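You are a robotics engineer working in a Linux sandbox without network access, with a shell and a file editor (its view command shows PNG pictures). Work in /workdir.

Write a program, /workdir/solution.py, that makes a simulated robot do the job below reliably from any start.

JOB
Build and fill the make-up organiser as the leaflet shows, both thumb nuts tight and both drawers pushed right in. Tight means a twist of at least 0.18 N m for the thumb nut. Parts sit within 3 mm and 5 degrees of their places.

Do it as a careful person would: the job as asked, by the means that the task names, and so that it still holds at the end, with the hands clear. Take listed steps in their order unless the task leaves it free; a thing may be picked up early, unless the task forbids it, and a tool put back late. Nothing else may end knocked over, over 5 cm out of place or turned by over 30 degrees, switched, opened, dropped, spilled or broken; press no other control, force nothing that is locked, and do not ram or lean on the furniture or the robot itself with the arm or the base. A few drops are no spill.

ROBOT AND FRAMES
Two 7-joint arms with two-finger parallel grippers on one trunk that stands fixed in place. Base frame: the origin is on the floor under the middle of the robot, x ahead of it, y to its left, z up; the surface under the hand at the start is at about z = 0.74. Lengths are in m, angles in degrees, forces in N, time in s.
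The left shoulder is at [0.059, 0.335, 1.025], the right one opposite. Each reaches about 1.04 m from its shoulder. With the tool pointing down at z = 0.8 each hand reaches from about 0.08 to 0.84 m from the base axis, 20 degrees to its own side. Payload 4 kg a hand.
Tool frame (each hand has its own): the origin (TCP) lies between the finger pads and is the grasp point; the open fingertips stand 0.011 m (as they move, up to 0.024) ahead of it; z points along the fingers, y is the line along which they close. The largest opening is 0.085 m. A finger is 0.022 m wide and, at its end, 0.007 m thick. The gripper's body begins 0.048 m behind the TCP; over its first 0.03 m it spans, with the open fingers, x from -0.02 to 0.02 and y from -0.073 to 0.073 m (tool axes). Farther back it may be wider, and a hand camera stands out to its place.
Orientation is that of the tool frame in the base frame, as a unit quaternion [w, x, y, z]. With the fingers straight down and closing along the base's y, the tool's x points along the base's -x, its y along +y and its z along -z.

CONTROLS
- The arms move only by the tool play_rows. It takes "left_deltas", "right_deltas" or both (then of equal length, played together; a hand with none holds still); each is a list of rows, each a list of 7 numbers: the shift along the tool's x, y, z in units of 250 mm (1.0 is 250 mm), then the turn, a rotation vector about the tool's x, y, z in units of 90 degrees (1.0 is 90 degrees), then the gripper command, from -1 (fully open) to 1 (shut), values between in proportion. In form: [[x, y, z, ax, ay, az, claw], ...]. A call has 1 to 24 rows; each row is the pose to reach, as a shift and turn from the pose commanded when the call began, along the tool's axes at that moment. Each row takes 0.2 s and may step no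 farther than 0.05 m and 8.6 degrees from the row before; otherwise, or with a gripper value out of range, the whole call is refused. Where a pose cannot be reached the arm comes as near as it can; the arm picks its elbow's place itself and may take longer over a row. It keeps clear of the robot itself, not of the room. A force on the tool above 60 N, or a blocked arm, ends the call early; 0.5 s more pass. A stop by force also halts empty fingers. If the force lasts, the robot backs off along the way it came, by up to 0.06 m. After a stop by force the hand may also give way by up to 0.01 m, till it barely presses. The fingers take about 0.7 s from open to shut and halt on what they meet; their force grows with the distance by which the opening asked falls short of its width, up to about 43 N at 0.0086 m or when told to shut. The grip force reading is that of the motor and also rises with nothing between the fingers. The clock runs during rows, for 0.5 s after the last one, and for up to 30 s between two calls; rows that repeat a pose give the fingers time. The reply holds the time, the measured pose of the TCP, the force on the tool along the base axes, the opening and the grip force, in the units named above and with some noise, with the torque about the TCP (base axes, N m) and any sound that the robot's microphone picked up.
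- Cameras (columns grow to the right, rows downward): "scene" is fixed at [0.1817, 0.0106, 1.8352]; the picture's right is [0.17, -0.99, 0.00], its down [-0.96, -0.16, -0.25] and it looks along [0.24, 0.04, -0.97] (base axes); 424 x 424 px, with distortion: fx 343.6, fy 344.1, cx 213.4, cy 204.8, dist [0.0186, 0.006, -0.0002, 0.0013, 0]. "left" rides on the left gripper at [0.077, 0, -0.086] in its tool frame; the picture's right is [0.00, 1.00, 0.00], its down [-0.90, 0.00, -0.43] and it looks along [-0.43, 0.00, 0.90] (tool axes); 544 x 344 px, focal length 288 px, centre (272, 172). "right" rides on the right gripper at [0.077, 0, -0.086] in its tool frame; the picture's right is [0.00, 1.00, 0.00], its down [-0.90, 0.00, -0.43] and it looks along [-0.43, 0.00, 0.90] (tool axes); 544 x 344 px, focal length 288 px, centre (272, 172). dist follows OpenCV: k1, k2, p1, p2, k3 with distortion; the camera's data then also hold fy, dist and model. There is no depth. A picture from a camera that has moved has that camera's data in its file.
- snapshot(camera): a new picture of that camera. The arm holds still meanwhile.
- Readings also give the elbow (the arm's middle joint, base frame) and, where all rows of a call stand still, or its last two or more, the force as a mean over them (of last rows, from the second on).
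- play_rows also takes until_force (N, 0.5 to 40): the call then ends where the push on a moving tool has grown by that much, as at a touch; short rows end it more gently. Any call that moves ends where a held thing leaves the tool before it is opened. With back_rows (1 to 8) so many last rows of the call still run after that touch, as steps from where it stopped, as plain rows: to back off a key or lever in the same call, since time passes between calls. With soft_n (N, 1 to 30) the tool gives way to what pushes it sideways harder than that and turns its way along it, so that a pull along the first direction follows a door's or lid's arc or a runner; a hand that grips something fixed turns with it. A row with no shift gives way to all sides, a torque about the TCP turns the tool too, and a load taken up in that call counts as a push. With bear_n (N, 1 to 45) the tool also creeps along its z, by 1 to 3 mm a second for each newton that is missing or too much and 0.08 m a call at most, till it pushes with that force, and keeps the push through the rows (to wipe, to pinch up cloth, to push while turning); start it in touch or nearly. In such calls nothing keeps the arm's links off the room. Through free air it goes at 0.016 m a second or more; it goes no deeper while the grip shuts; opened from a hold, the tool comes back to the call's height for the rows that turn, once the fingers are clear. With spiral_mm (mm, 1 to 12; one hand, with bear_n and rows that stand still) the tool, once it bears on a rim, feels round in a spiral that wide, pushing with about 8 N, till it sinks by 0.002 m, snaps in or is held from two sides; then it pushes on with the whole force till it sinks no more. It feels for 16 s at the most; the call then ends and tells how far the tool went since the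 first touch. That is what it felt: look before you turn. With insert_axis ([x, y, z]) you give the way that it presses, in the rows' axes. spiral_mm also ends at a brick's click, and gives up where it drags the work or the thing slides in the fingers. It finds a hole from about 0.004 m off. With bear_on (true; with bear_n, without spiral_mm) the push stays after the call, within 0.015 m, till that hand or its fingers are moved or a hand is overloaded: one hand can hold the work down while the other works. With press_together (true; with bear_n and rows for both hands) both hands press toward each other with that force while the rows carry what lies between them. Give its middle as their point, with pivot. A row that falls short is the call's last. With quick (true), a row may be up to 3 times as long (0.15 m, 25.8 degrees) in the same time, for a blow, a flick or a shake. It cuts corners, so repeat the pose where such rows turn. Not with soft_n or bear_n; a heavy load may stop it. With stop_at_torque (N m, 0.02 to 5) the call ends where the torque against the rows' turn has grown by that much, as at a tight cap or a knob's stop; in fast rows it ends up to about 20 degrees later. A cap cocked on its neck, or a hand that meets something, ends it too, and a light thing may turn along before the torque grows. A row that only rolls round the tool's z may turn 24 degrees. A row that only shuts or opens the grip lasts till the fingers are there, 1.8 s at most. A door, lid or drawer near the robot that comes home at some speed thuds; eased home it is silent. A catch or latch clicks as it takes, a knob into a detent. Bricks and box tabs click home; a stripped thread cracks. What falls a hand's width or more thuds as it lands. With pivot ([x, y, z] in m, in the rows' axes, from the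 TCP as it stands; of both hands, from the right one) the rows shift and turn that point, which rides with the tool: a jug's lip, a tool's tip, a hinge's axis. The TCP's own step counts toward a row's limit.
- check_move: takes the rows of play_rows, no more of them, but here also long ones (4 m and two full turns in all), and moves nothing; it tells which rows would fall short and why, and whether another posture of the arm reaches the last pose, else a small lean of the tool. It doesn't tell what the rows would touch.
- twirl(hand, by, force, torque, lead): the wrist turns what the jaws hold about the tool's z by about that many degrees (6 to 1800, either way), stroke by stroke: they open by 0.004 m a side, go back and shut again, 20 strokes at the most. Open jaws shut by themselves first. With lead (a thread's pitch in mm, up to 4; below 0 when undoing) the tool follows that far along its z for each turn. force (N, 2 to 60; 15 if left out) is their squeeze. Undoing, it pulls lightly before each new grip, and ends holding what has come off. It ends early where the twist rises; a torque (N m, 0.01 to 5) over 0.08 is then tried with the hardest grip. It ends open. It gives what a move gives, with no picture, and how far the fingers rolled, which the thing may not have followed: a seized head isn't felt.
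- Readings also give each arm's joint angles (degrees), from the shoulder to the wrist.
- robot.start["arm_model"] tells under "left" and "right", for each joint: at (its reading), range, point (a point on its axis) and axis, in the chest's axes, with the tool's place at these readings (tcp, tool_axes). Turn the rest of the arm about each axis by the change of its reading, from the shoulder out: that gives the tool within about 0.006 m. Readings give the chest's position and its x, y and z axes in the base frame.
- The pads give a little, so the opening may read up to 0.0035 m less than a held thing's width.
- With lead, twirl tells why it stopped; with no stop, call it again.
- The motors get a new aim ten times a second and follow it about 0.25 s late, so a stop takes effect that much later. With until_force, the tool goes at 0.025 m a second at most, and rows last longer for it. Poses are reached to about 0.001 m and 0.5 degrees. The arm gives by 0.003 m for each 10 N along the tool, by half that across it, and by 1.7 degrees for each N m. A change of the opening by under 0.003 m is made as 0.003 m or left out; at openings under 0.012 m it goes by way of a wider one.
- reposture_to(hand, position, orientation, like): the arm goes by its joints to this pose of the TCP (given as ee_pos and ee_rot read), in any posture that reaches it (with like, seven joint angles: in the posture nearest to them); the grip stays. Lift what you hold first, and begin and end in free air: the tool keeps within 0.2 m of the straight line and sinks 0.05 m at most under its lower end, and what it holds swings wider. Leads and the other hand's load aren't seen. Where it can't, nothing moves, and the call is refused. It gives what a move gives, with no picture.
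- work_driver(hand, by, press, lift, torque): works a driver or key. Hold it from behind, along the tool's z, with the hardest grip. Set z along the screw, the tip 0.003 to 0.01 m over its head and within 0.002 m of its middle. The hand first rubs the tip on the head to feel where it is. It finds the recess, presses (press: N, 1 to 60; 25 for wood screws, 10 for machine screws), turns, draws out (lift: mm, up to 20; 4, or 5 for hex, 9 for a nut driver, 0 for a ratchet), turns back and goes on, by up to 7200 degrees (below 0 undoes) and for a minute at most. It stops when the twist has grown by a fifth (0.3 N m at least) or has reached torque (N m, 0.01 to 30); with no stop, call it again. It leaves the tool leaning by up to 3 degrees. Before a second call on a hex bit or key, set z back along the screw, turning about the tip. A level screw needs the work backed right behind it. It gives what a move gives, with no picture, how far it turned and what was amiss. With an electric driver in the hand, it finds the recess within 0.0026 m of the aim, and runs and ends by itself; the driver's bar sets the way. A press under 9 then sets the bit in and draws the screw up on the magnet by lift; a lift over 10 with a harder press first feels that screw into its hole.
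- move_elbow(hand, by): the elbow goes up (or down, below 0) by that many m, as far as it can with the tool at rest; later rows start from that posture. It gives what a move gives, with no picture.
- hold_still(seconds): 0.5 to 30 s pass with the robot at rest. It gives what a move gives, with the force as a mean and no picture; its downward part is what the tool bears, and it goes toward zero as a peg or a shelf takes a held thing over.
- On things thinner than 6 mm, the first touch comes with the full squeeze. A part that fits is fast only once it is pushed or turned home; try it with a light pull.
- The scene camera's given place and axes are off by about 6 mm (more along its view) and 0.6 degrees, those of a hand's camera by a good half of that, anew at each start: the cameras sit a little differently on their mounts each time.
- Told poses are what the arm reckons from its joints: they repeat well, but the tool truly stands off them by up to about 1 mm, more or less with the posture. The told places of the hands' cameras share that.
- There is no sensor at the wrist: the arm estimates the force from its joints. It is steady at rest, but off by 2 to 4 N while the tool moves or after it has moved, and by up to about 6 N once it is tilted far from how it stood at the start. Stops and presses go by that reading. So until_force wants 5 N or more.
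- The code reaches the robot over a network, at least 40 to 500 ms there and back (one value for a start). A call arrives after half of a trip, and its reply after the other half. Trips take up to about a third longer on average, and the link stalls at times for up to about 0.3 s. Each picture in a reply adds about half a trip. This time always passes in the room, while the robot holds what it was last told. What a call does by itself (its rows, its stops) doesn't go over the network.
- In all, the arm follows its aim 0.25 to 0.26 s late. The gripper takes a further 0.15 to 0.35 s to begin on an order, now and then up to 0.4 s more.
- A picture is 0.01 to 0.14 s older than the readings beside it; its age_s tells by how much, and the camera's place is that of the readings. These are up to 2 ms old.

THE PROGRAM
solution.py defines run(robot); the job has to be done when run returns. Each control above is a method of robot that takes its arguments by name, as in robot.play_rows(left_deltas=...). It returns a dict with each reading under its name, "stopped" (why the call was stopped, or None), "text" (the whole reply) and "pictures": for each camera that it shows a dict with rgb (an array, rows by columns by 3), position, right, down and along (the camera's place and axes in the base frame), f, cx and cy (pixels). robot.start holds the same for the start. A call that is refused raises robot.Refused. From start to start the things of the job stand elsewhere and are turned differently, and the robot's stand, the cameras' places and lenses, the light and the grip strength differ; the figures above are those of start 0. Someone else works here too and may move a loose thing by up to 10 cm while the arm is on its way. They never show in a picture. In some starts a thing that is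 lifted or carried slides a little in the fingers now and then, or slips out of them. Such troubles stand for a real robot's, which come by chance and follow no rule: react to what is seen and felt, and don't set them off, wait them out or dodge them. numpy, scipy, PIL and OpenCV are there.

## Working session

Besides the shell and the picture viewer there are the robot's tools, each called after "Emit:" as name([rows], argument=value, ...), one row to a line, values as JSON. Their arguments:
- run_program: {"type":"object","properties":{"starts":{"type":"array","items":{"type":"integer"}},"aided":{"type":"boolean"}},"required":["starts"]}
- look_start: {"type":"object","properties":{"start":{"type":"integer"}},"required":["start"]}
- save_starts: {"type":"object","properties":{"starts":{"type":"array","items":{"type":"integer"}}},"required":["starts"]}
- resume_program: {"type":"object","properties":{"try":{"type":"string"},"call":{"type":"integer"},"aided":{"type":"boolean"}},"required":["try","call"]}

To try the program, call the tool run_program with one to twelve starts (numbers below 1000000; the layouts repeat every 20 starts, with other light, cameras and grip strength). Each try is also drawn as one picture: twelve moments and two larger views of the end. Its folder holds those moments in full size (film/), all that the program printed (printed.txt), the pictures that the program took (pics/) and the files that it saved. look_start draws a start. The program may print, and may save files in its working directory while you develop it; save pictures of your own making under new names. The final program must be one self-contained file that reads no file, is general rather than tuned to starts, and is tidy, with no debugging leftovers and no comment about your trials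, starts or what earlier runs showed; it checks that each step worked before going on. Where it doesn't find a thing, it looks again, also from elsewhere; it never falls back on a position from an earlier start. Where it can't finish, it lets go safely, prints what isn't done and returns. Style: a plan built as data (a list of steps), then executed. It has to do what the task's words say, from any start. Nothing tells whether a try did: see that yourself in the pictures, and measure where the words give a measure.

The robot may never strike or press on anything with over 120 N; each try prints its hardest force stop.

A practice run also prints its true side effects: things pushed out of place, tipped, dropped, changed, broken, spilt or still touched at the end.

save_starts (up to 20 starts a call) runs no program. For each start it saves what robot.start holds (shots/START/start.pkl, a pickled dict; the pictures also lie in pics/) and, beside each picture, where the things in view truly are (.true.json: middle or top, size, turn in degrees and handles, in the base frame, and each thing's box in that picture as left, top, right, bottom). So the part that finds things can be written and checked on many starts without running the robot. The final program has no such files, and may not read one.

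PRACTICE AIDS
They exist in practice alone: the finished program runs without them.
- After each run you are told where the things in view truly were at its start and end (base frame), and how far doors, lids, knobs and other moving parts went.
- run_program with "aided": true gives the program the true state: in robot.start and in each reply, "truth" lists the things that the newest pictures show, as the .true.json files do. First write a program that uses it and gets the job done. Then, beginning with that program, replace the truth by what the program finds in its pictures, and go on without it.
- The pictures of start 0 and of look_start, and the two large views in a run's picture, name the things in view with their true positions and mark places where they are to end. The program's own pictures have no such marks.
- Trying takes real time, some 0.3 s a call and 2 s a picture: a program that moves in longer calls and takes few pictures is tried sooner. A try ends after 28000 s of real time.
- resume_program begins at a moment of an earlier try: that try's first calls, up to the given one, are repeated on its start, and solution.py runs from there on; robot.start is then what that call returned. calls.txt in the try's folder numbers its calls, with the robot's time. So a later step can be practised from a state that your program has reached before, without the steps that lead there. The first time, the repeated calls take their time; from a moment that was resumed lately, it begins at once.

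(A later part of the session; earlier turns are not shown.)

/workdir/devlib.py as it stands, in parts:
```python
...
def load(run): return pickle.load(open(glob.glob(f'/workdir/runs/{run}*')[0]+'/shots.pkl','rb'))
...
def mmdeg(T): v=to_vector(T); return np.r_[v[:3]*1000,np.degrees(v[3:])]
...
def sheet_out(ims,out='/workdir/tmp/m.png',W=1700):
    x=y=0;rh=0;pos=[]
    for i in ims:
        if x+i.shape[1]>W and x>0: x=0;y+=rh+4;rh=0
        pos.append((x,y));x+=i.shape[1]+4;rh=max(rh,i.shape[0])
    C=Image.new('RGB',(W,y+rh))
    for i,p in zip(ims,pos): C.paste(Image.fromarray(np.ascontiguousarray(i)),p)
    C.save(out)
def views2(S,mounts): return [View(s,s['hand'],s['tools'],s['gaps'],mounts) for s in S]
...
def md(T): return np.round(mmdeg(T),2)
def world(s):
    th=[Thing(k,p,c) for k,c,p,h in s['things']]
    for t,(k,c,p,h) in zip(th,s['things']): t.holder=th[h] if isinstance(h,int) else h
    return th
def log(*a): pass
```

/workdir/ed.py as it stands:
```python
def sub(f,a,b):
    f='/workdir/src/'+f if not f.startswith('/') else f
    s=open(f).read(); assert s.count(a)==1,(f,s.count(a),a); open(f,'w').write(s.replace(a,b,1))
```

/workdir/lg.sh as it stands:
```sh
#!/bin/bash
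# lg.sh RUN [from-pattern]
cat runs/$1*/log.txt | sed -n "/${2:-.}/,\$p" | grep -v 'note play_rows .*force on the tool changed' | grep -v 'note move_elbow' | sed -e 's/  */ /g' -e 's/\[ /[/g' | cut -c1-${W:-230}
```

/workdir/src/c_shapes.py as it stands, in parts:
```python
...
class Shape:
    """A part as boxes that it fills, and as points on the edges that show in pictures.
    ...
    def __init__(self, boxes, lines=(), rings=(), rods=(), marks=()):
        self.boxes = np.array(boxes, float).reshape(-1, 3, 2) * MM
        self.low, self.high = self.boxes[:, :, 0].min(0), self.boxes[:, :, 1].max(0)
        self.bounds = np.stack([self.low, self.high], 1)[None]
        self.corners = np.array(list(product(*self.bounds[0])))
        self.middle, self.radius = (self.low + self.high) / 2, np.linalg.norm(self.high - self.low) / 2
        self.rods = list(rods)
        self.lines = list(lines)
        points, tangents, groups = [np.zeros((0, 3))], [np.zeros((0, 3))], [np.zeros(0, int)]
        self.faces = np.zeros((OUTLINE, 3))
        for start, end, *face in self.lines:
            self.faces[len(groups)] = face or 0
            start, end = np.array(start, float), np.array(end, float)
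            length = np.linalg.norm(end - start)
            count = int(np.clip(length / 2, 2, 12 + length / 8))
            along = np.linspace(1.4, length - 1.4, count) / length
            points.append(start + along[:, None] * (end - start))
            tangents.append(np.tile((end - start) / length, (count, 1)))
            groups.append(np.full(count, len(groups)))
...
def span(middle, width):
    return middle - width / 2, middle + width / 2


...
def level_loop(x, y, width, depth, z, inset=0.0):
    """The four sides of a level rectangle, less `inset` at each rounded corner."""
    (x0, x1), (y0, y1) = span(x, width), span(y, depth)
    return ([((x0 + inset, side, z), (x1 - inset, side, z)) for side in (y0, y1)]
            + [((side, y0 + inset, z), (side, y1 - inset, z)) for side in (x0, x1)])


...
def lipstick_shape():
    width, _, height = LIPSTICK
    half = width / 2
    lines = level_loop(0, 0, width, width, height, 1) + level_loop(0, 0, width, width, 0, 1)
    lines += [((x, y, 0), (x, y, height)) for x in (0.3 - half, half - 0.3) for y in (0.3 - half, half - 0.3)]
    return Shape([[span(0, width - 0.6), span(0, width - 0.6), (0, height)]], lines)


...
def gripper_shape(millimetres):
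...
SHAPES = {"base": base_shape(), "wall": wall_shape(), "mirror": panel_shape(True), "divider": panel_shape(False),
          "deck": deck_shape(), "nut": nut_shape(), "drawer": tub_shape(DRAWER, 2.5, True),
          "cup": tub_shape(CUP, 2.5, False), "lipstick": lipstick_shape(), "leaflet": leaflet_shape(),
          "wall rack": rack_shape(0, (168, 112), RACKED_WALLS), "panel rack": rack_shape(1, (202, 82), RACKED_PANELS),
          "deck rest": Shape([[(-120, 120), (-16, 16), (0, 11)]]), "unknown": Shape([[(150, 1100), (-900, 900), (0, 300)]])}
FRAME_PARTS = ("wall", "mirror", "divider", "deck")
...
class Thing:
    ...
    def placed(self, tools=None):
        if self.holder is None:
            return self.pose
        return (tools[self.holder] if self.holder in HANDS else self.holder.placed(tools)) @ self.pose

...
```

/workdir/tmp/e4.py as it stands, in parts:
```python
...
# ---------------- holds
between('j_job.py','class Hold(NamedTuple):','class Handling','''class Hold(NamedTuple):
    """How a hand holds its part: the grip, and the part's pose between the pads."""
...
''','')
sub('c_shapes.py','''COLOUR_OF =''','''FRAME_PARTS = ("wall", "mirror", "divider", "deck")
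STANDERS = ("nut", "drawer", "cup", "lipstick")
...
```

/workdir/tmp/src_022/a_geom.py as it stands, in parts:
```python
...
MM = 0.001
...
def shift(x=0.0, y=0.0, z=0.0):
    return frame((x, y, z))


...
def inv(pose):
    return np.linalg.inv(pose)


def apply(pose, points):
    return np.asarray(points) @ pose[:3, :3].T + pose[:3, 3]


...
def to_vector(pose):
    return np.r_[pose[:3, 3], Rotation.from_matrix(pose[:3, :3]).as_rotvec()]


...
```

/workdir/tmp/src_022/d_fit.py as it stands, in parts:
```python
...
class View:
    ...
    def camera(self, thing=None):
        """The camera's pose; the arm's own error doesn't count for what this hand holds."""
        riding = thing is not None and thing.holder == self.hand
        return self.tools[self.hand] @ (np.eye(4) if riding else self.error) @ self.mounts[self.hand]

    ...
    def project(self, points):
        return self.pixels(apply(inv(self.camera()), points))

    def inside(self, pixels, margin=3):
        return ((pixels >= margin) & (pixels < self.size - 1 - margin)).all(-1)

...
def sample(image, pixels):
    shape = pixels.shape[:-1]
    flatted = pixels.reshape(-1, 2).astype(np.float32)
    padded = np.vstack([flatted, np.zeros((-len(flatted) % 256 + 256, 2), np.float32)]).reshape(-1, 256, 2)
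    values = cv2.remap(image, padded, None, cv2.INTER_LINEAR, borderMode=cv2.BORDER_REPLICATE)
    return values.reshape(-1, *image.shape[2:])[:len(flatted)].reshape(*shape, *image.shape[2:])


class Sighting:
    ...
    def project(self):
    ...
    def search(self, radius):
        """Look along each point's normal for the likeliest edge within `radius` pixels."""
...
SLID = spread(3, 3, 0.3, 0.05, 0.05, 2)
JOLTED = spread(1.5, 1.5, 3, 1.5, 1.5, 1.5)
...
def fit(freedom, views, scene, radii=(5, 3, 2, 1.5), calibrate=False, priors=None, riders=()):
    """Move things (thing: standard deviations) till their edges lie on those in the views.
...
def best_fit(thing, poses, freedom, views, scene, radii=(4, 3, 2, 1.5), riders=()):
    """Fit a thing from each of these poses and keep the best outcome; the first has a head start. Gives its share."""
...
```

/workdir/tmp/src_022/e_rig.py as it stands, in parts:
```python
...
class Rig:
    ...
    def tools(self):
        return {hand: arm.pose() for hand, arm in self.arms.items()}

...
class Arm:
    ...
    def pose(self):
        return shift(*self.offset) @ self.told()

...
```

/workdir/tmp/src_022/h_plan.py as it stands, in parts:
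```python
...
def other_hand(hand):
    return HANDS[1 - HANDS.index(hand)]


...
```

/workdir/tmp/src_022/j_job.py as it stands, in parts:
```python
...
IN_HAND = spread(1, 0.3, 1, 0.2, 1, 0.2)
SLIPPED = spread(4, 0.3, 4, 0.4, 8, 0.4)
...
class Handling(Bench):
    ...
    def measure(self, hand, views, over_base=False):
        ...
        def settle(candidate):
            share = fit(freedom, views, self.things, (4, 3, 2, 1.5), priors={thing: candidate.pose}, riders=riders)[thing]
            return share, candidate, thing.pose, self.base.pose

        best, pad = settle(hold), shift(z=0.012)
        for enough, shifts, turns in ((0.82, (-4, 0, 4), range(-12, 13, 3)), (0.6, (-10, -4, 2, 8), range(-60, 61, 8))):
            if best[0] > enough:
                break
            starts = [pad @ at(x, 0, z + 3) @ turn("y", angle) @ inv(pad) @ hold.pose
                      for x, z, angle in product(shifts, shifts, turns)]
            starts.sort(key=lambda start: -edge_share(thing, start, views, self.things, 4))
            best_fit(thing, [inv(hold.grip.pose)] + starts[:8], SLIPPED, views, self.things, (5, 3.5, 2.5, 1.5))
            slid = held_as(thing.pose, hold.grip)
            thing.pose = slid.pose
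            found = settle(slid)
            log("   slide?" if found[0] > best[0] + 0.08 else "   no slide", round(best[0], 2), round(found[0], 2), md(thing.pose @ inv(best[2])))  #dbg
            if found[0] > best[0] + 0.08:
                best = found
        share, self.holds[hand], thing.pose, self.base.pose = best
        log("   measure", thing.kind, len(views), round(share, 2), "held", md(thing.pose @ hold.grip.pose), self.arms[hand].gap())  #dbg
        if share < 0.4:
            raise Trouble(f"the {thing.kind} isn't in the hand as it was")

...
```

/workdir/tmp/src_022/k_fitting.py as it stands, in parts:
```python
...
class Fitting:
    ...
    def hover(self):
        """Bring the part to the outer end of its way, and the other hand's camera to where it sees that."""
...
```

```bash
cd /workdir && python - <<'EOF'
from ed import sub
sub('c_shapes.py','''    half = width / 2
    lines = level_loop(0, 0, width, width, height, 1) + level_loop(0, 0, width, width, 0, 1)
    lines += [((x, y, 0), (x, y, height)) for x in (0.3 - half, half - 0.3) for y in (0.3 - half, half - 0.3)]
''','''    sides = span(0, width - 0.3)
    lines = [line for z in (height - 0.25, 0.25) for line in level_loop(0, 0, width - 0.5, width - 0.5, z, 1)]
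    lines += [((x, y, 0), (x, y, height)) for x, y in product(sides, sides)]
''')
sub('c_shapes.py','''        self.lines = list(lines)
''','''        self.lines = list(lines)  #dbg
''')
sub('c_shapes.py','in self.lines:','in lines:')
sub('j_job.py','''            return share, candidate, thing.pose, self.base.pose

        best, pad = settle(hold), shift(z=0.012)
        for enough, shifts, turns in ((0.82, (-4, 0, 4), range(-12, 13, 3)), (0.6, (-10, -4, 2, 8), range(-60, 61, 8))):
            if best[0] > enough:
                break
''','''            risen = max(-(thing.pose @ hold.grip.pose)[2, 3] / MM - 1.5, 0)
            return share - 0.03 * min(risen, 5), candidate, thing.pose, self.base.pose

        best, pad = settle(hold), shift(z=0.012)
        jumped = thing.kind in FRAME_PARTS and np.linalg.norm((to_vector(thing.pose @ inv(hold.pose)) / IN_HAND)[::2]) > 2.2
        for enough, margin, shifts, turns in ((1, -0.01, (-3, 0, 3), range(-6, 7, 1)),
                                              (0.82, 0.08, (-4, 0, 4), range(-12, 13, 3)),
                                              (0.6, 0.08, (-10, -4, 2, 8), range(-60, 61, 8)))[not jumped:]:
            if best[0] > enough:
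                break
''')
sub('j_job.py','''            best_fit(thing, [inv(hold.grip.pose)] + starts[:8], SLIPPED''','''            best_fit(thing, [best[2] if margin < 0 else inv(hold.grip.pose)] + starts[:8], SLIPPED''')
sub('j_job.py','''"   slide?" if found[0] > best[0] + 0.08''','''"   slide?" if found[0] > best[0] + margin''')
sub('j_job.py','''            if found[0] > best[0] + 0.08:
''','''            if found[0] > best[0] + margin:
''')
EOF
python - <<'EOF'
from devlib import *
print({k:len(s.points) for k,s in SHAPES.items()})
EOF
OMP_NUM_THREADS=1 python t50.py; (OMP_NUM_THREADS=1 python t46.py mirror,deck > tmp/a.txt & OMP_NUM_THREADS=1 python t46.py divider,wall 25 > tmp/b.txt; wait); cat tmp/a.txt tmp/b.txt
```

```text
{'base': 466, 'wall': 538, 'mirror': 890, 'divider': 650, 'deck': 374, 'nut': 116, 'drawer': 254, 'cup': 200, 'lipstick': 144, 'leaflet': 168, 'wall rack': 0, 'panel rack': 0, 'deck rest': 0, 'unknown': 0}
top-near 46 [-0.27  0.1   0.74]
top-far 40 [-0.72 -0.19  0.4 ]
bottom-near 53 [-0.71 -0.05  0.36]
side-gold 52 [-0.31 -0.03  0.14]
side-cap 53 [-0.13  0.02  0.2 ]
top-side 1 [-0.13 -0.13 -0.13]
[[-0.81 -0.15 -1.44 -0.17 -0.93 -0.03]
 [ 0.07  0.02 -0.23 -0.01 -0.33  0.  ]
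 [ 1.07  0.24  0.42  0.11  0.04  0.03]] [0.832 0.93  0.96 ]
mirror none 20 med [0.06 0.08 0.25] p90 [0.12 0.18 0.34] max [0.2 0.3 0.8] 0.8s []
mirror small 20 med [0.07 0.13 0.27] p90 [0.2  0.22 0.38] max [0.3 0.3 0.8] 3.2s []
mirror big 20 med [0.06 0.13 0.28] p90 [0.2  0.24 0.46] max [0.3 0.5 2.7] 4.6s ['21/11']
deck none 17 med [0.04 0.1  0.18] p90 [0.16 0.32 0.45] max [0.7 0.5 1. ] 0.4s []
deck small 17 med [0.06 0.12 0.28] p90 [0.39 0.48 1.02] max [1.6 1.2 2.8] 1.6s ['21/9', '22/20']
deck big 17 med [0.05 0.11 0.21] p90 [0.44 0.41 0.68] max [1.5 0.5 1.1] 2.2s ['22/20']
divider none 19 med [0.05 0.23 0.18] p90 [0.17 0.56 0.54] max [0.3 0.7 0.8] 0.4s []
divider small 19 med [0.06 0.3  0.25] p90 [0.19 0.53 0.53] max [0.7 0.7 0.6] 2.1s []
divider big 19 med [0.08 0.29 0.29] p90 [0.2  0.52 0.56] max [0.4 0.6 2.8] 3.0s ['20/17']
wall none 25 med [0.08 0.04 0.1 ] p90 [0.26 0.1  0.31] max [0.7 0.4 0.5] 0.2s []
wall small 25 med [0.1  0.04 0.13] p90 [0.33 0.15 1.13] max [0.5 0.3 2.6] 1.3s ['20/2']
wall big 25 med [0.13 0.06 0.38] p90 [0.34 0.38 2.71] max [0.5 1.6 5.2] 2.4s ['20/12', '20/2', '20/6', '20/7']
```

```bash
cd /workdir && cat > t51.py <<'EOF'
from devlib import *
import re
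kind=sys.argv[1]; full=SHAPES[kind]
old=Shape(full.boxes/MM,[l[:2] for l in full.lines],[((0,y,123),1,55.) for y in (-2.5,2.5)] if kind=='mirror' else [])
res={'old':[], 'new':[]}; lines={}
for d in sorted(glob.glob('runs/02[012]_start*')):
    L=[l for l in open(d+'/log.txt') if re.search(r'inspect %s.* 0\.[89]'%kind,l)]
    if not L: continue
    S=pickle.load(open(d+'/shots.pkl','rb')); c=int(L[-1].split('|')[0]); ss=[s for s in S if c-1<=s['call']<=c]; nxt=next((s for s in S if s['call']>c),None)
    if len(ss)<2 or nxt is None: continue
    for name,shape in (('old',old),('new',full)):
        th=world(nxt); base=th[0]; t=next(t for t in th if t.kind==kind); V=views2(ss,ss[0]['mounts'])
        if t.holder is not base: break
        t.shape=shape; home=t.pose
        riders=[r for r in th if r.holder is base and r.kind=='wall']
        t.holder=None; t.pose=base.pose@home
        sh=fit({t:JOLTED,base:SLID},V,th,(3,2,1.5),riders=riders)[t]
        dlt=inv(base.pose@home)@t.pose; eye=apply(inv(t.pose),V[0].camera()[:3,3]); m=mmdeg(dlt)
        res[name].append([m[0]*np.sign(eye[0]),m[1]*np.sign(eye[1]),m[2],m[3]*np.sign(eye[1]),sh])
for n,r in res.items(): r=np.array(r); print(kind,n,len(r),'toward eye x,y,z,rx,share mean',np.round(r.mean(0),2),'sd',np.round(r.std(0),2))
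EOF
(OMP_NUM_THREADS=1 python t51.py mirror > tmp/a.txt & OMP_NUM_THREADS=1 python t51.py divider > tmp/b.txt; wait); cat tmp/a.txt tmp/b.txt
```

```text
mirror old 19 toward eye x,y,z,rx,share mean [-0.07 -0.18  0.31 -0.09  0.9 ] sd [0.32 0.48 0.46 0.24 0.04]
mirror new 19 toward eye x,y,z,rx,share mean [-0.06 -0.21  0.15 -0.11  0.85] sd [0.32 0.54 0.4  0.26 0.04]
divider old 18 toward eye x,y,z,rx,share mean [ 0.05 -0.06  0.66 -0.12  0.9 ] sd [0.45 0.57 0.73 0.42 0.03]
divider new 18 toward eye x,y,z,rx,share mean [ 0.04 -0.11  0.46 -0.16  0.9 ] sd [0.45 0.54 0.54 0.42 0.02]
```

```bash
cd /workdir && ./lg.sh 022_start25 | grep -v 'head pan' | awk -F'|' '$1>=186 && $1<=262' | cut -c1-200; awk '$1>=190 && $1<=200' runs/022_start25/calls.log | cut -c1-330;  ./lg.sh 022_start39 | grep -v 'head pan' | awk -F'|' '$1>=402' | head -24| cut -c1-200
```

```text
187| base 0.9 [0.05 -0.01 0.05 0.03 0.03 0.01]
187| measure wall 2 0.95 held [1.83 -0.12 0.6 0.18 -0.17 -0.08] 0.0048
188| advance [0. 0. 13.] [0.29 0.03 13.27 0.09 -0.07 -0.09] [-0.5, 2.2, -0.7]
191| base 0.9 [0.28 -0.09 -0.12 0.01 0.03 -0.02]
191| measure wall 2 0.95 held [1.68 -0.12 0.86 0.13 -0.28 -0.04] 0.0048
192| advance [0. 0. -1.] stopped [-0.33 0.17 -0.66 -0.03 -0.15 -0.11] [1.7, 1.7, 2.3]
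194| == checkpoint let go wall 4 clock 333.5 real 272
197| base 0.91 [-0.37 0.05 0.16 -0.03 -0.05 0.04]
197| inspect wall 4 0.89 0 [-0.68 -0.76 0.08 0.17 0.36 -0.08]
197| == checkpoint mirror panel clock 334.6 real 274
202| refit mirror 0.97 [-0.91 -0.6 -0.04 -0.35 -0.01 -0.3 ]
205| doubt panel rack oak
205| !! trouble the fingers met something on their way to the mirror
205| == checkpoint trouble clock 354.2 real 281
217| below 0.95 [1. 0.37 -0.64 0.13 -0.06 0.18]
217| located False 0.38 0.94 [656.33 -79.11 739.99 0.01 0.01 176.18]
217| refind panel rack [656.33 -79.11 739.99 0.01 0.01 176.18] moved [1.07 -0.03 0.04 0.04 0. 0.18]
222| refit mirror 0.98 [-1.08 0.89 0.05 0.65 0. 0.01]
225| doubt panel rack oak
225| !! trouble the fingers met something on their way to the mirror
225| == checkpoint trouble clock 399.4 real 302
237| below 0.75 [0.99 0.55 0.18 -0.05 0.02 0.02]
237| located False 0.37 0.76 [656.68 -79.79 740. -0. -0. 176.16]
237| refind panel rack [656.68 -79.79 740. -0. -0. 176.16] moved [0.96 0.73 -0.03 0.01 0.01 0.02]
242| refit mirror 1.0 [-1.34 -2.01 -0.19 -2.2 0.04 -0.36]
245| doubt panel rack oak
245| !! trouble the fingers met something on their way to the mirror
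245| == checkpoint trouble clock 444.6 real 325
257| below 0.96 [1.09 -0.02 -0.07 -0.22 -0.04 0.13]
257| located False 0.37 0.95 [657.04 -79.84 740. 0. -0.02 176.25]
257| refind panel rack [657.04 -79.84 740. 0. -0.02 176.25] moved [1.08 0.22 0.18 0.05 -0. 0.13]
262| refit mirror 0.93 [-0.95 0.54 -0.01 0.42 0.02 -0.13]
192 331.0 play_rows left {'left_deltas': 5, 'until_force': 5} p[719.4, 57.0, 823.6] F[1.7, 1.7, 2.3] M[-0.26, 0.14, 0.03] g0.0048/23.1 q[29, 62, 11, 45, -3, 66, -45] stopped in row 5 (left hand): the force on the tool changed by as much as was asked; the commanded pose now lies on the row's line, as far along as the tool got ["s
193 332.2 play_rows left {'left_deltas': 1} p[719.4, 56.6, 823.8] F[0.8, 1.2, 2.1] M[-0.14, 0.23, 0.08] g0.0201/0.0 q[29, 62, 11, 45, -3, 66, -45]  
194 333.5 play_rows left {'left_deltas': 4} p[710.4, 53.1, 873.3] F[1.1, -1.6, 1.4] M[0.12, 0.24, 0.17] g0.0201/0.1 q[30, 59, 11, 43, -2, 71, -46]  
195 334.6 hold_still None {'seconds': 0.5}  
198 339.9 play_rows right {'right_deltas': 16} p[389.2, -581.2, 1109.5] F[2.4, 1.2, 1.0] M[-0.14, 0.02, -0.01] g0.0852/0.2 q[-30, 1, 23, 100, -23, 65, 60]  
199 344.7 play_rows left {'left_deltas': 20} p[601.8, -28.6, 944.6] F[0.9, -0.9, -0.4] M[0.02, 0.18, 0.04] g0.0201/0.0 q[29, 51, -16, 47, 16, 81, 65]  
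200 348.5 play_rows left {'left_deltas': 16} p[570.5, -97.4, 865.5] F[0.6, -1.0, 0.3] M[0.17, 0.06, 0.13] g0.0201/0.0 q[31, 62, -30, 43, 26, 80, 133]  
402| refit wall 0.99 [2.21 1.4 -1.05 -0.07 0.03 -0.12]
406| refit wall 0.99 [-0.23 0.3 -1.02 -0.22 0.1 0.1 ]
407| grasp right wall err [-0.54 0.45 0.76 0.22 -0.49 -0.14] gap 0.0049 5 [0. -64.64 29.61 -90.73 -90.73 -52.38]
410| note play_rows left None ["left hand out of reach, approached as far as the arm can: row 5 (row 5: the arm would meet the robot's body; short by 0.013 m and 0.0 degrees)"]
410| short left [236.98 -92.94 -145.27 45.54 -28.64 30.94] [80.5, 27.2, -26.6, 109.3, 77.5, 97.2, 42.0]
411| note play_rows left None ["left hand out of reach, approached as far as the arm can: row 4 (row 4: the arm would meet the robot's body; short by 0.029 m and 0.0 degrees)"]
411| short left [285.42 9.02 -231.22 62.97 -36.46 51.75] [79.5, 21.4, -27.3, 103.9, 76.9, 98.8, 52.6]
412| note play_rows left None ["left hand out of reach, approached as far as the arm can: row 4 (row 4: the arm would meet the robot's body; short by 0.029 m and 0.0 degrees)"]
412| short left [307.45 134.96 -258.68 68.23 -36.35 69.55] [78.7, 17.0, -27.6, 97.2, 77.0, 100.6, 63.4]
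412| !! trouble the left hand finds no way aside
412| == checkpoint trouble clock 806.9 real 568
413| == checkpoint held wall 1 clock 808.5 real 569
421| base 0.45 [-0.41 0.29 -0.16 -0.03 -0.06 0.06]
421| doubt base pine
422| !! trouble the base isn't where it was
422| == checkpoint trouble clock 835.8 real 586
423| !! trouble the right hand finds no way aside
423| == checkpoint trouble clock 837.4 real 592
423| Traceback (most recent call last):
<run_path>.Trouble: the right hand finds no way aside
427| note play_rows right None ['right hand out of reach, approached as far as the arm can: row 12 (row 12: joint 4 at its end (1 is at the shoulder); short by 0.021 m and 0.0 degrees)']
427| short right [-5.6 15.61 -12.32 0.17 0.01 0.09] [72.3, 92.8, 43.9, 2.8, 12.3, 52.7, -72.1]
428| note play_rows right None ['right hand out of reach, approached as far as the arm can: row 2 (row 2: joint 4 at its end (1 is at the shoulder); short by 0.021 m and 0.0 degrees)']
428| short right [-5.02 16.63 -11.5 0.11 0.02 0.19] [72.2, 92.8, 47.2, 2.7, 8.8, 52.7, -71.8]
```

```bash
cd /workdir && awk '$1>=200 && $1<=206 || $1>=220 && $1<=225' runs/022_start25/calls.log | cut -c1-300; ./lg.sh 022_start25 | grep -E '^7[0-9]\|' | grep -E 'panel rack|mirror|divider|base|deck' | cut -c1-120; ./lg.sh 022_start25 | grep -E 'refit mirror|trouble the' | cut -c1-100 | head -30; python vw.py 022_start25 202:mirror:2:60 222:mirror:2:60 216:mirror:2:60
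```

```text
200 348.5 play_rows left {'left_deltas': 16} p[570.5, -97.4, 865.5] F[0.6, -1.0, 0.3] M[0.17, 0.06, 0.13] g0.0201/0.0 q[31, 62, -30, 43, 26, 80, 133]  
201 349.6 hold_still None {'seconds': 0.5}  
203 350.6 play_rows left {'left_deltas': 1} p[570.9, -97.5, 859.3] F[1.1, -0.3, 0.9] M[0.12, 0.19, 0.13] g0.0201/0.0 q[31, 62, -30, 44, 27, 79, 133]  
204 353.0 play_rows left {'left_deltas': 9, 'until_force': 8} p[570.6, -98.1, 829.3] F[-1.1, -1.8, 1.2] M[0.29, -0.15, 0.22] g0.0201/0.0 q[31, 63, -29, 46, 28, 75, 132] stopped in row 9 (left hand): the force on the tool changed by as much as was asked; the commanded pose now lies on the row's line,
205 354.2 play_rows left {'left_deltas': 3} p[569.9, -97.0, 859.5] F[0.9, -0.8, -0.2] M[0.0, 0.2, 0.12] g0.0201/0.1 q[31, 62, -30, 43, 26, 80, 134]  
206 358.9 play_rows left {'left_deltas': 20} p[538.0, 455.9, 1073.3] F[2.8, -1.1, -0.7] M[-0.12, 0.32, 0.06] g0.0201/0.1 q[-33, 18, -13, 83, -11, 68, 81]  
220 394.0 play_rows left {'left_deltas': 8} p[569.3, -97.4, 864.9] F[-0.3, -2.0, -1.1] M[0.26, -0.13, 0.33] g0.0201/0.1 q[30, 62, -31, 43, 28, 81, 133]  
221 395.1 hold_still None {'seconds': 0.5}  
223 396.0 play_rows left {'left_deltas': 1} p[570.4, -96.5, 859.9] F[3.0, -1.8, 0.4] M[0.24, 0.35, 0.37] g0.0201/0.1 q[30, 62, -32, 44, 27, 79, 133]  
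224 398.4 play_rows left {'left_deltas': 9, 'until_force': 8} p[571.7, -96.6, 830.5] F[1.0, -1.5, 0.3] M[0.14, 0.23, 0.1] g0.0201/0.1 q[30, 63, -31, 47, 28, 75, 132] stopped in row 9 (left hand): the force on the tool changed by as much as was asked; the commanded pose now lies on the row's line, as
225 399.4 play_rows left {'left_deltas': 2} p[569.7, -97.1, 860.1] F[2.0, -0.8, 0.8] M[0.05, 0.4, 0.18] g0.0201/0.1 q[30, 62, -31, 44, 27, 79, 132]  
78| base pine [647.94 169.77 755.97 0.01 0.02 -68.42]
78| deck cherry [449.44 186.62 751. 0. 0. -94.99]
78| deck rest None [449.31 186.51 740. -0. 0. -94.94]
78| panel rack oak [656.3 -79.61 739.99 -0. -0. 176.15]
78| mirror pink [654.82 -101.56 747.99 -0. -0. 176.15]
78| divider pink [657.78 -57.66 747.99 -0. -0. 176.15]
202| refit mirror 0.97 [-0.91 -0.6 -0.04 -0.35 -0.01 -0.3 ]
205| !! trouble the fingers met something on their way to the mirror
222| refit mirror 0.98 [-1.08 0.89 0.05 0.65 0. 0.01]
225| !! trouble the fingers met something on their way to the mirror
242| refit mirror 1.0 [-1.34 -2.01 -0.19 -2.2 0.04 -0.36]
245| !! trouble the fingers met something on their way to the mirror
262| refit mirror 0.93 [-0.95 0.54 -0.01 0.42 0.02 -0.13]
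265| !! trouble the fingers met something on their way to the mirror
282| refit mirror 0.99 [-1.03 -0.33 -0.08 -0.09 0.01 -0.18]
285| !! trouble the fingers met something on their way to the mirror
302| refit mirror 0.98 [-1.3 -0.08 -0.09 0.31 0.06 0.04]
305| !! trouble the fingers met something on their way to the mirror
322| refit mirror 0.97 [-1.06 -0.46 -0.19 0.02 0.04 -0.04]
325| !! trouble the fingers met something on their way to the mirror
342| refit mirror 0.96 [-1.35 -0.09 -0.13 0.34 0.03 0.01]
345| !! trouble the fingers met something on their way to the mirror
364| refit mirror 1.0 [-1.02 -0.67 -0.18 0.04 0.05 0.08]
367| !! trouble the fingers met something on their way to the mirror
384| refit mirror 0.93 [-1.09 -0.79 -0.15 -0.2 -0.02 0.05]
387| !! trouble the fingers met something on their way to the mirror
405| refit mirror 0.99 [-1.16 -0.6 -0.19 0.08 0.05 -0.01]
408| !! trouble the fingers met something on their way to the mirror
425| refit mirror 0.98 [-1.56 -1.02 -0.21 -0.29 -0. 0.08]
428| !! trouble the fingers met something on their way to the mirror
```

View /workdir/tmp/m.png

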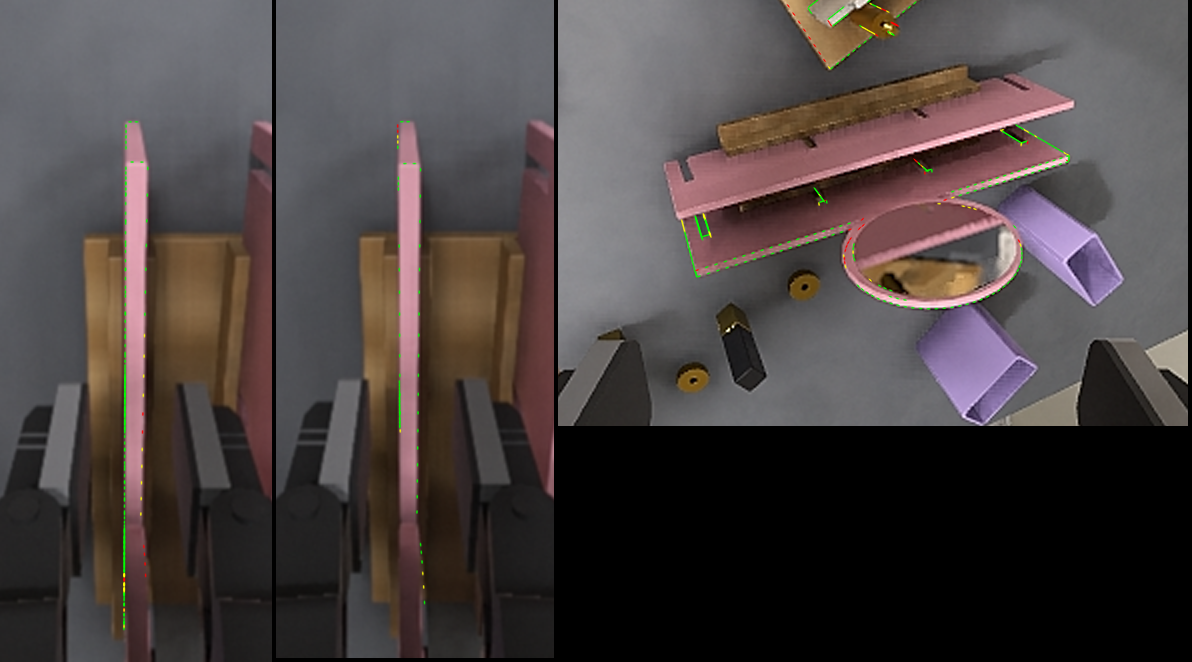

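```bash
cd /workdir && sed -n '/^def fingertip/,/^def rack_shape/p' src/c_shapes.py | head -60; cat > t52.py <<'EOF'
from devlib import *
S=load('022_start25'); s=next(s for s in S if s['call']>202); th=world(s); t=next(t for t in th if t.kind=='mirror')
s0=next(s for s in S if s['call']==202); T=s0['tools']['left']; P=t.placed()
print('hover in mirror frame',md(inv(P)@T))
T=T.copy(); T[:3,3]=T[:3,3]+np.array([570.6-570.5,-98.1+97.4,829.3-865.5])*MM
L=inv(P)@T; print('stop',md(L)); print(L[:3,:3])
G=gripper_shape(20)
ring=np.array([(np.cos(a)*.055,0,.123+np.sin(a)*.055) for a in np.arange(0,6.28,.1)]); r=apply(inv(L),ring)/MM
print('disc in tool frame (x,z):',[tuple(np.round(p[[0,2]]).astype(int).tolist()) for p in r if abs(p[0])<60])
print(np.round(G.boxes/MM).astype(int).tolist())
EOF
python t52.py
```

```text
def fingertip(gap):
    """How far (m) the fingertips stand ahead of the TCP at this opening."""
    return 0.0243 - 0.05715 + np.sqrt(0.05715 ** 2 - (gap / 2 - 0.0057) ** 2)


@lru_cache(None)
def gripper_shape(millimetres):
    half, tip = millimetres / 2, fingertip(millimetres * MM) / MM
    boxes = [[(-20, 20), (-40, 40), (-80, -48)], [(-40, 40), (-45, 45), (-310, -78)],
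             [(40, 92), (-48, 48), (-125, -92)]]
    for side in (-1, 1):
        for x, y, z in (((-11, 11), (half, half + 7.5), (tip - 38, tip)),
                        ((-8, 8), (half + 7, half + 14), (tip - 38, tip - 7)),
                        ((-14, 14), (half + 1, half + 25), (tip - 60, tip - 37)),
                        ((-20, 20), (max(half - 16, 3), half + 16), (-75, tip - 40)),
                        ((-14, 14), (half + 20, half / 2 + 53), (-80, tip - 47))):
            boxes.append([x, sorted((side * y[0], side * y[1])), z])
    return Shape(boxes)


RACKED_WALLS, RACKED_PANELS = (-63.0, -21.0, 21.0, 63.0), (22.0, -22.0)
SHAPES = {"base": base_shape(), "wall": wall_shape(), "mirror": panel_shape(True), "divider": panel_shape(False),
          "deck": deck_shape(), "nut": nut_shape(), "drawer": tub_shape(DRAWER, 2.5, True),
          "cup": tub_shape(CUP, 2.5, False), "lipstick": lipstick_shape(), "leaflet": leaflet_shape(),
          "wall rack": rack_shape(0, (168, 112), RACKED_WALLS), "panel rack": rack_shape(1, (202, 82), RACKED_PANELS),
          "deck rest": Shape([[(-120, 120), (-16, 16), (0, 11)]]), "unknown": Shape([[(150, 1100), (-900, 900), (0, 300)]])}
FRAME_PARTS = ("wall", "mirror", "divider", "deck")
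STANDERS = ("nut", "drawer", "cup", "lipstick")
PARTS = FRAME_PARTS + STANDERS
COLOUR_OF = {"base": "pine", "wall": "white", "mirror": "pink", "divider": "pink", "deck": "cherry", "nut": "gold",
             "drawer": "green", "cup": "purple", "leaflet": "white", "wall rack": "oak", "panel rack": "oak"}


class Thing:
    """A part and its pose: in the robot's base frame, or in the frame of the hand or thing that holds it."""

    def __init__(self, kind, pose, colour=None, holder=None):
        self.kind, self.pose, self.holder = kind, pose, holder
        self.colour = colour or COLOUR_OF.get(kind)
        self.shape = SHAPES[kind]

    def placed(self, tools=None):
        if self.holder is None:
            return self.pose
        return (tools[self.holder] if self.holder in HANDS else self.holder.placed(tools)) @ self.pose

    def pivot(self):
        """The frame, in the holder's axes, in which the pose may be off: at the TCP, else at the thing."""
        return np.eye(4) if self.holder in HANDS else shift(*self.pose[:3, 3])
hover in mirror frame [  85.81    0.75  117.24 -179.77   -0.36   -0.35]
stop [  85.66    1.66   81.05 -179.77   -0.36   -0.35]
[[ 1.     0.004  0.004]
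 [ 0.004 -1.     0.004]
 [ 0.004 -0.004 -1.   ]]
disc in tool frame (x,z): [(-30, -42), (-31, -48), (-32, -53), (-33, -58), (-35, -64), (-37, -68), (-40, -73), (-43, -78), (-47, -82), (-51, -85), (-56, -88), (-60, 6), (-55, 4), (-51, 0), (-47, -3), (-43, -7), (-40, -12), (-37, -17), (-35, -22), (-33, -27), (-31, -32), (-31, -38)]
[[[-20, 20], [-40, 40], [-80, -48]], [[-40, 40], [-45, 45], [-310, -78]], [[40, 92], [-48, 48], [-125, -92]], [[-11, 11], [-18, -10], [-14, 24]], [[-8, 8], [-24, -17], [-14, 17]], [[-14, 14], [-35, -11], [-36, -13]], [[-20, 20], [-26, -3], [-75, -16]], [[-14, 14], [-58, -30], [-80, -23]], [[-11, 11], [10, 18], [-14, 24]], [[-8, 8], [17, 24], [-14, 17]], [[-14, 14], [11, 35], [-36, -13]], [[-20, 20], [3, 26], [-75, -16]], [[-14, 14], [30, 58], [-80, -23]]]
```

```bash
cd /workdir && cat > t53.py <<'EOF'
from devlib import *
data=pickle.load(open('tmp/hover.pkl','rb')); c=[]
for d in data:
    s=d['shots'][0]; v=views2([s],s['mounts'])[0]; T=v.tools[other_hand(s['hand'])]
    e=apply(inv(T),v.camera()[:3,3])-(0,0,-.09)
    pts=apply(T,np.array([(x,0,z) for x in (-.06,.06) for z in (-.17,-.03)]))
    if v.inside(v.project(pts)).all() and (apply(inv(v.camera()),pts)[:,2]>0).all(): c.append((-abs(e[1])/np.linalg.norm(e)+np.linalg.norm(e)*.3,v,T,e))
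c.sort(key=lambda x:x[0]); ims=[]
for q,v,T,e in c[:3]:
    X,Z=np.meshgrid(np.arange(-70,110,1/3),np.arange(-190,30,1/3))
    im=sample(v.rgb,v.project(apply(T,np.c_[X.ravel()*MM,0*X.ravel(),Z.ravel()*MM]))).reshape(*X.shape,3)
    im=(255*(im/255)**.5).astype(np.uint8).copy()
    for b in gripper_shape(5).boxes[:3]/MM: cv2.rectangle(im,(int((b[0,0]+70)*3),int((b[2,0]+190)*3)),(int((b[0,1]+70)*3),int((b[2,1]+190)*3)),(0,255,0),1)
    ims.append(im); print(e)
sheet_out(ims,W=1640)
EOF
python t53.py
```

```text
[-0.004  0.306 -0.022]
[-0.002  0.307 -0.027]
[-0.007  0.311 -0.023]
```

View /workdir/tmp/m.png

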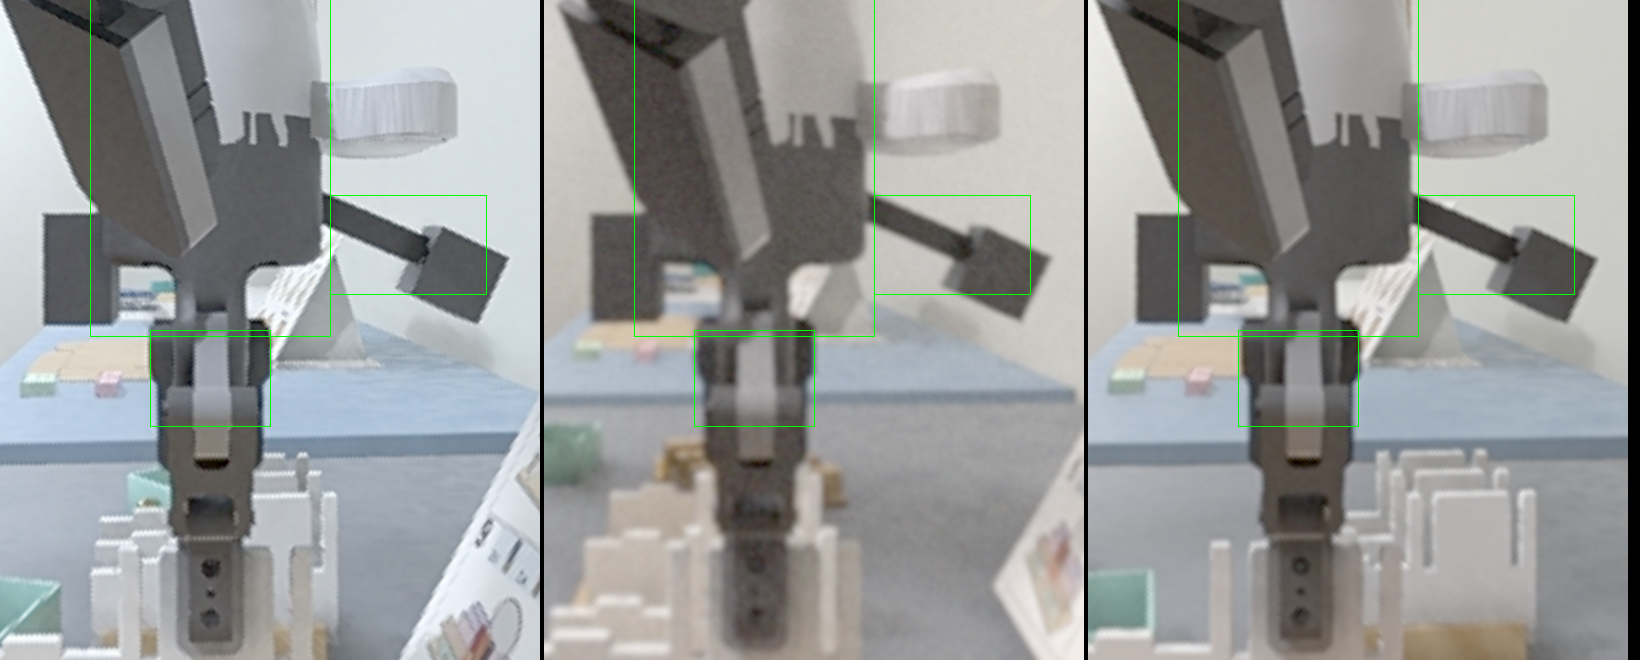

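```bash
cd /workdir && cat > t54.py <<'EOF'
from devlib import *
data=pickle.load(open('tmp/hover.pkl','rb')); ims=[]
for sign,X0 in ((-1,-.055),(1,.083)):
    c=[]
    for d in data:
        s=d['shots'][0]; v=views2([s],s['mounts'])[0]; T=v.tools[other_hand(s['hand'])]
        e=apply(inv(T),v.camera()[:3,3])-(X0,0,-.12)
        pts=apply(T,np.array([(X0,y,z) for y in (-.05,.05) for z in ((-.17,-.08) if sign>0 else (-.125,-.08))]))
        if v.inside(v.project(pts)).all() and (apply(inv(v.camera()),pts)[:,2]>0).all(): c.append((-sign*e[0]/np.linalg.norm(e),v,T,e))
    c.sort(key=lambda x:x[0])
    for q,v,T,e in c[:3]:
        Y,Z=np.meshgrid(np.arange(-80,80,1/3),np.arange(-190,-40,1/3))
        im=sample(v.rgb,v.project(apply(T,np.c_[0*Y.ravel()+X0,Y.ravel()*MM,Z.ravel()*MM]))).reshape(*Y.shape,3)
        im=(255*(im/255)**.5).astype(np.uint8).copy()
        for y in range(-60,61,20):
            for z in range(-180,-50,20): cv2.circle(im,((y+80)*3,(z+190)*3),2,(0,255,0),-1)
        ims.append(im); print(sign,e)
sheet_out(ims,W=1460)
EOF
python t54.py
```

```text
-1 [-0.215 -0.009  0.017]
-1 [-0.217  0.038  0.018]
-1 [-0.248  0.005  0.053]
1 [0.302 0.008 0.007]
1 [0.299 0.01  0.006]
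1 [ 0.283  0.04  -0.027]
```

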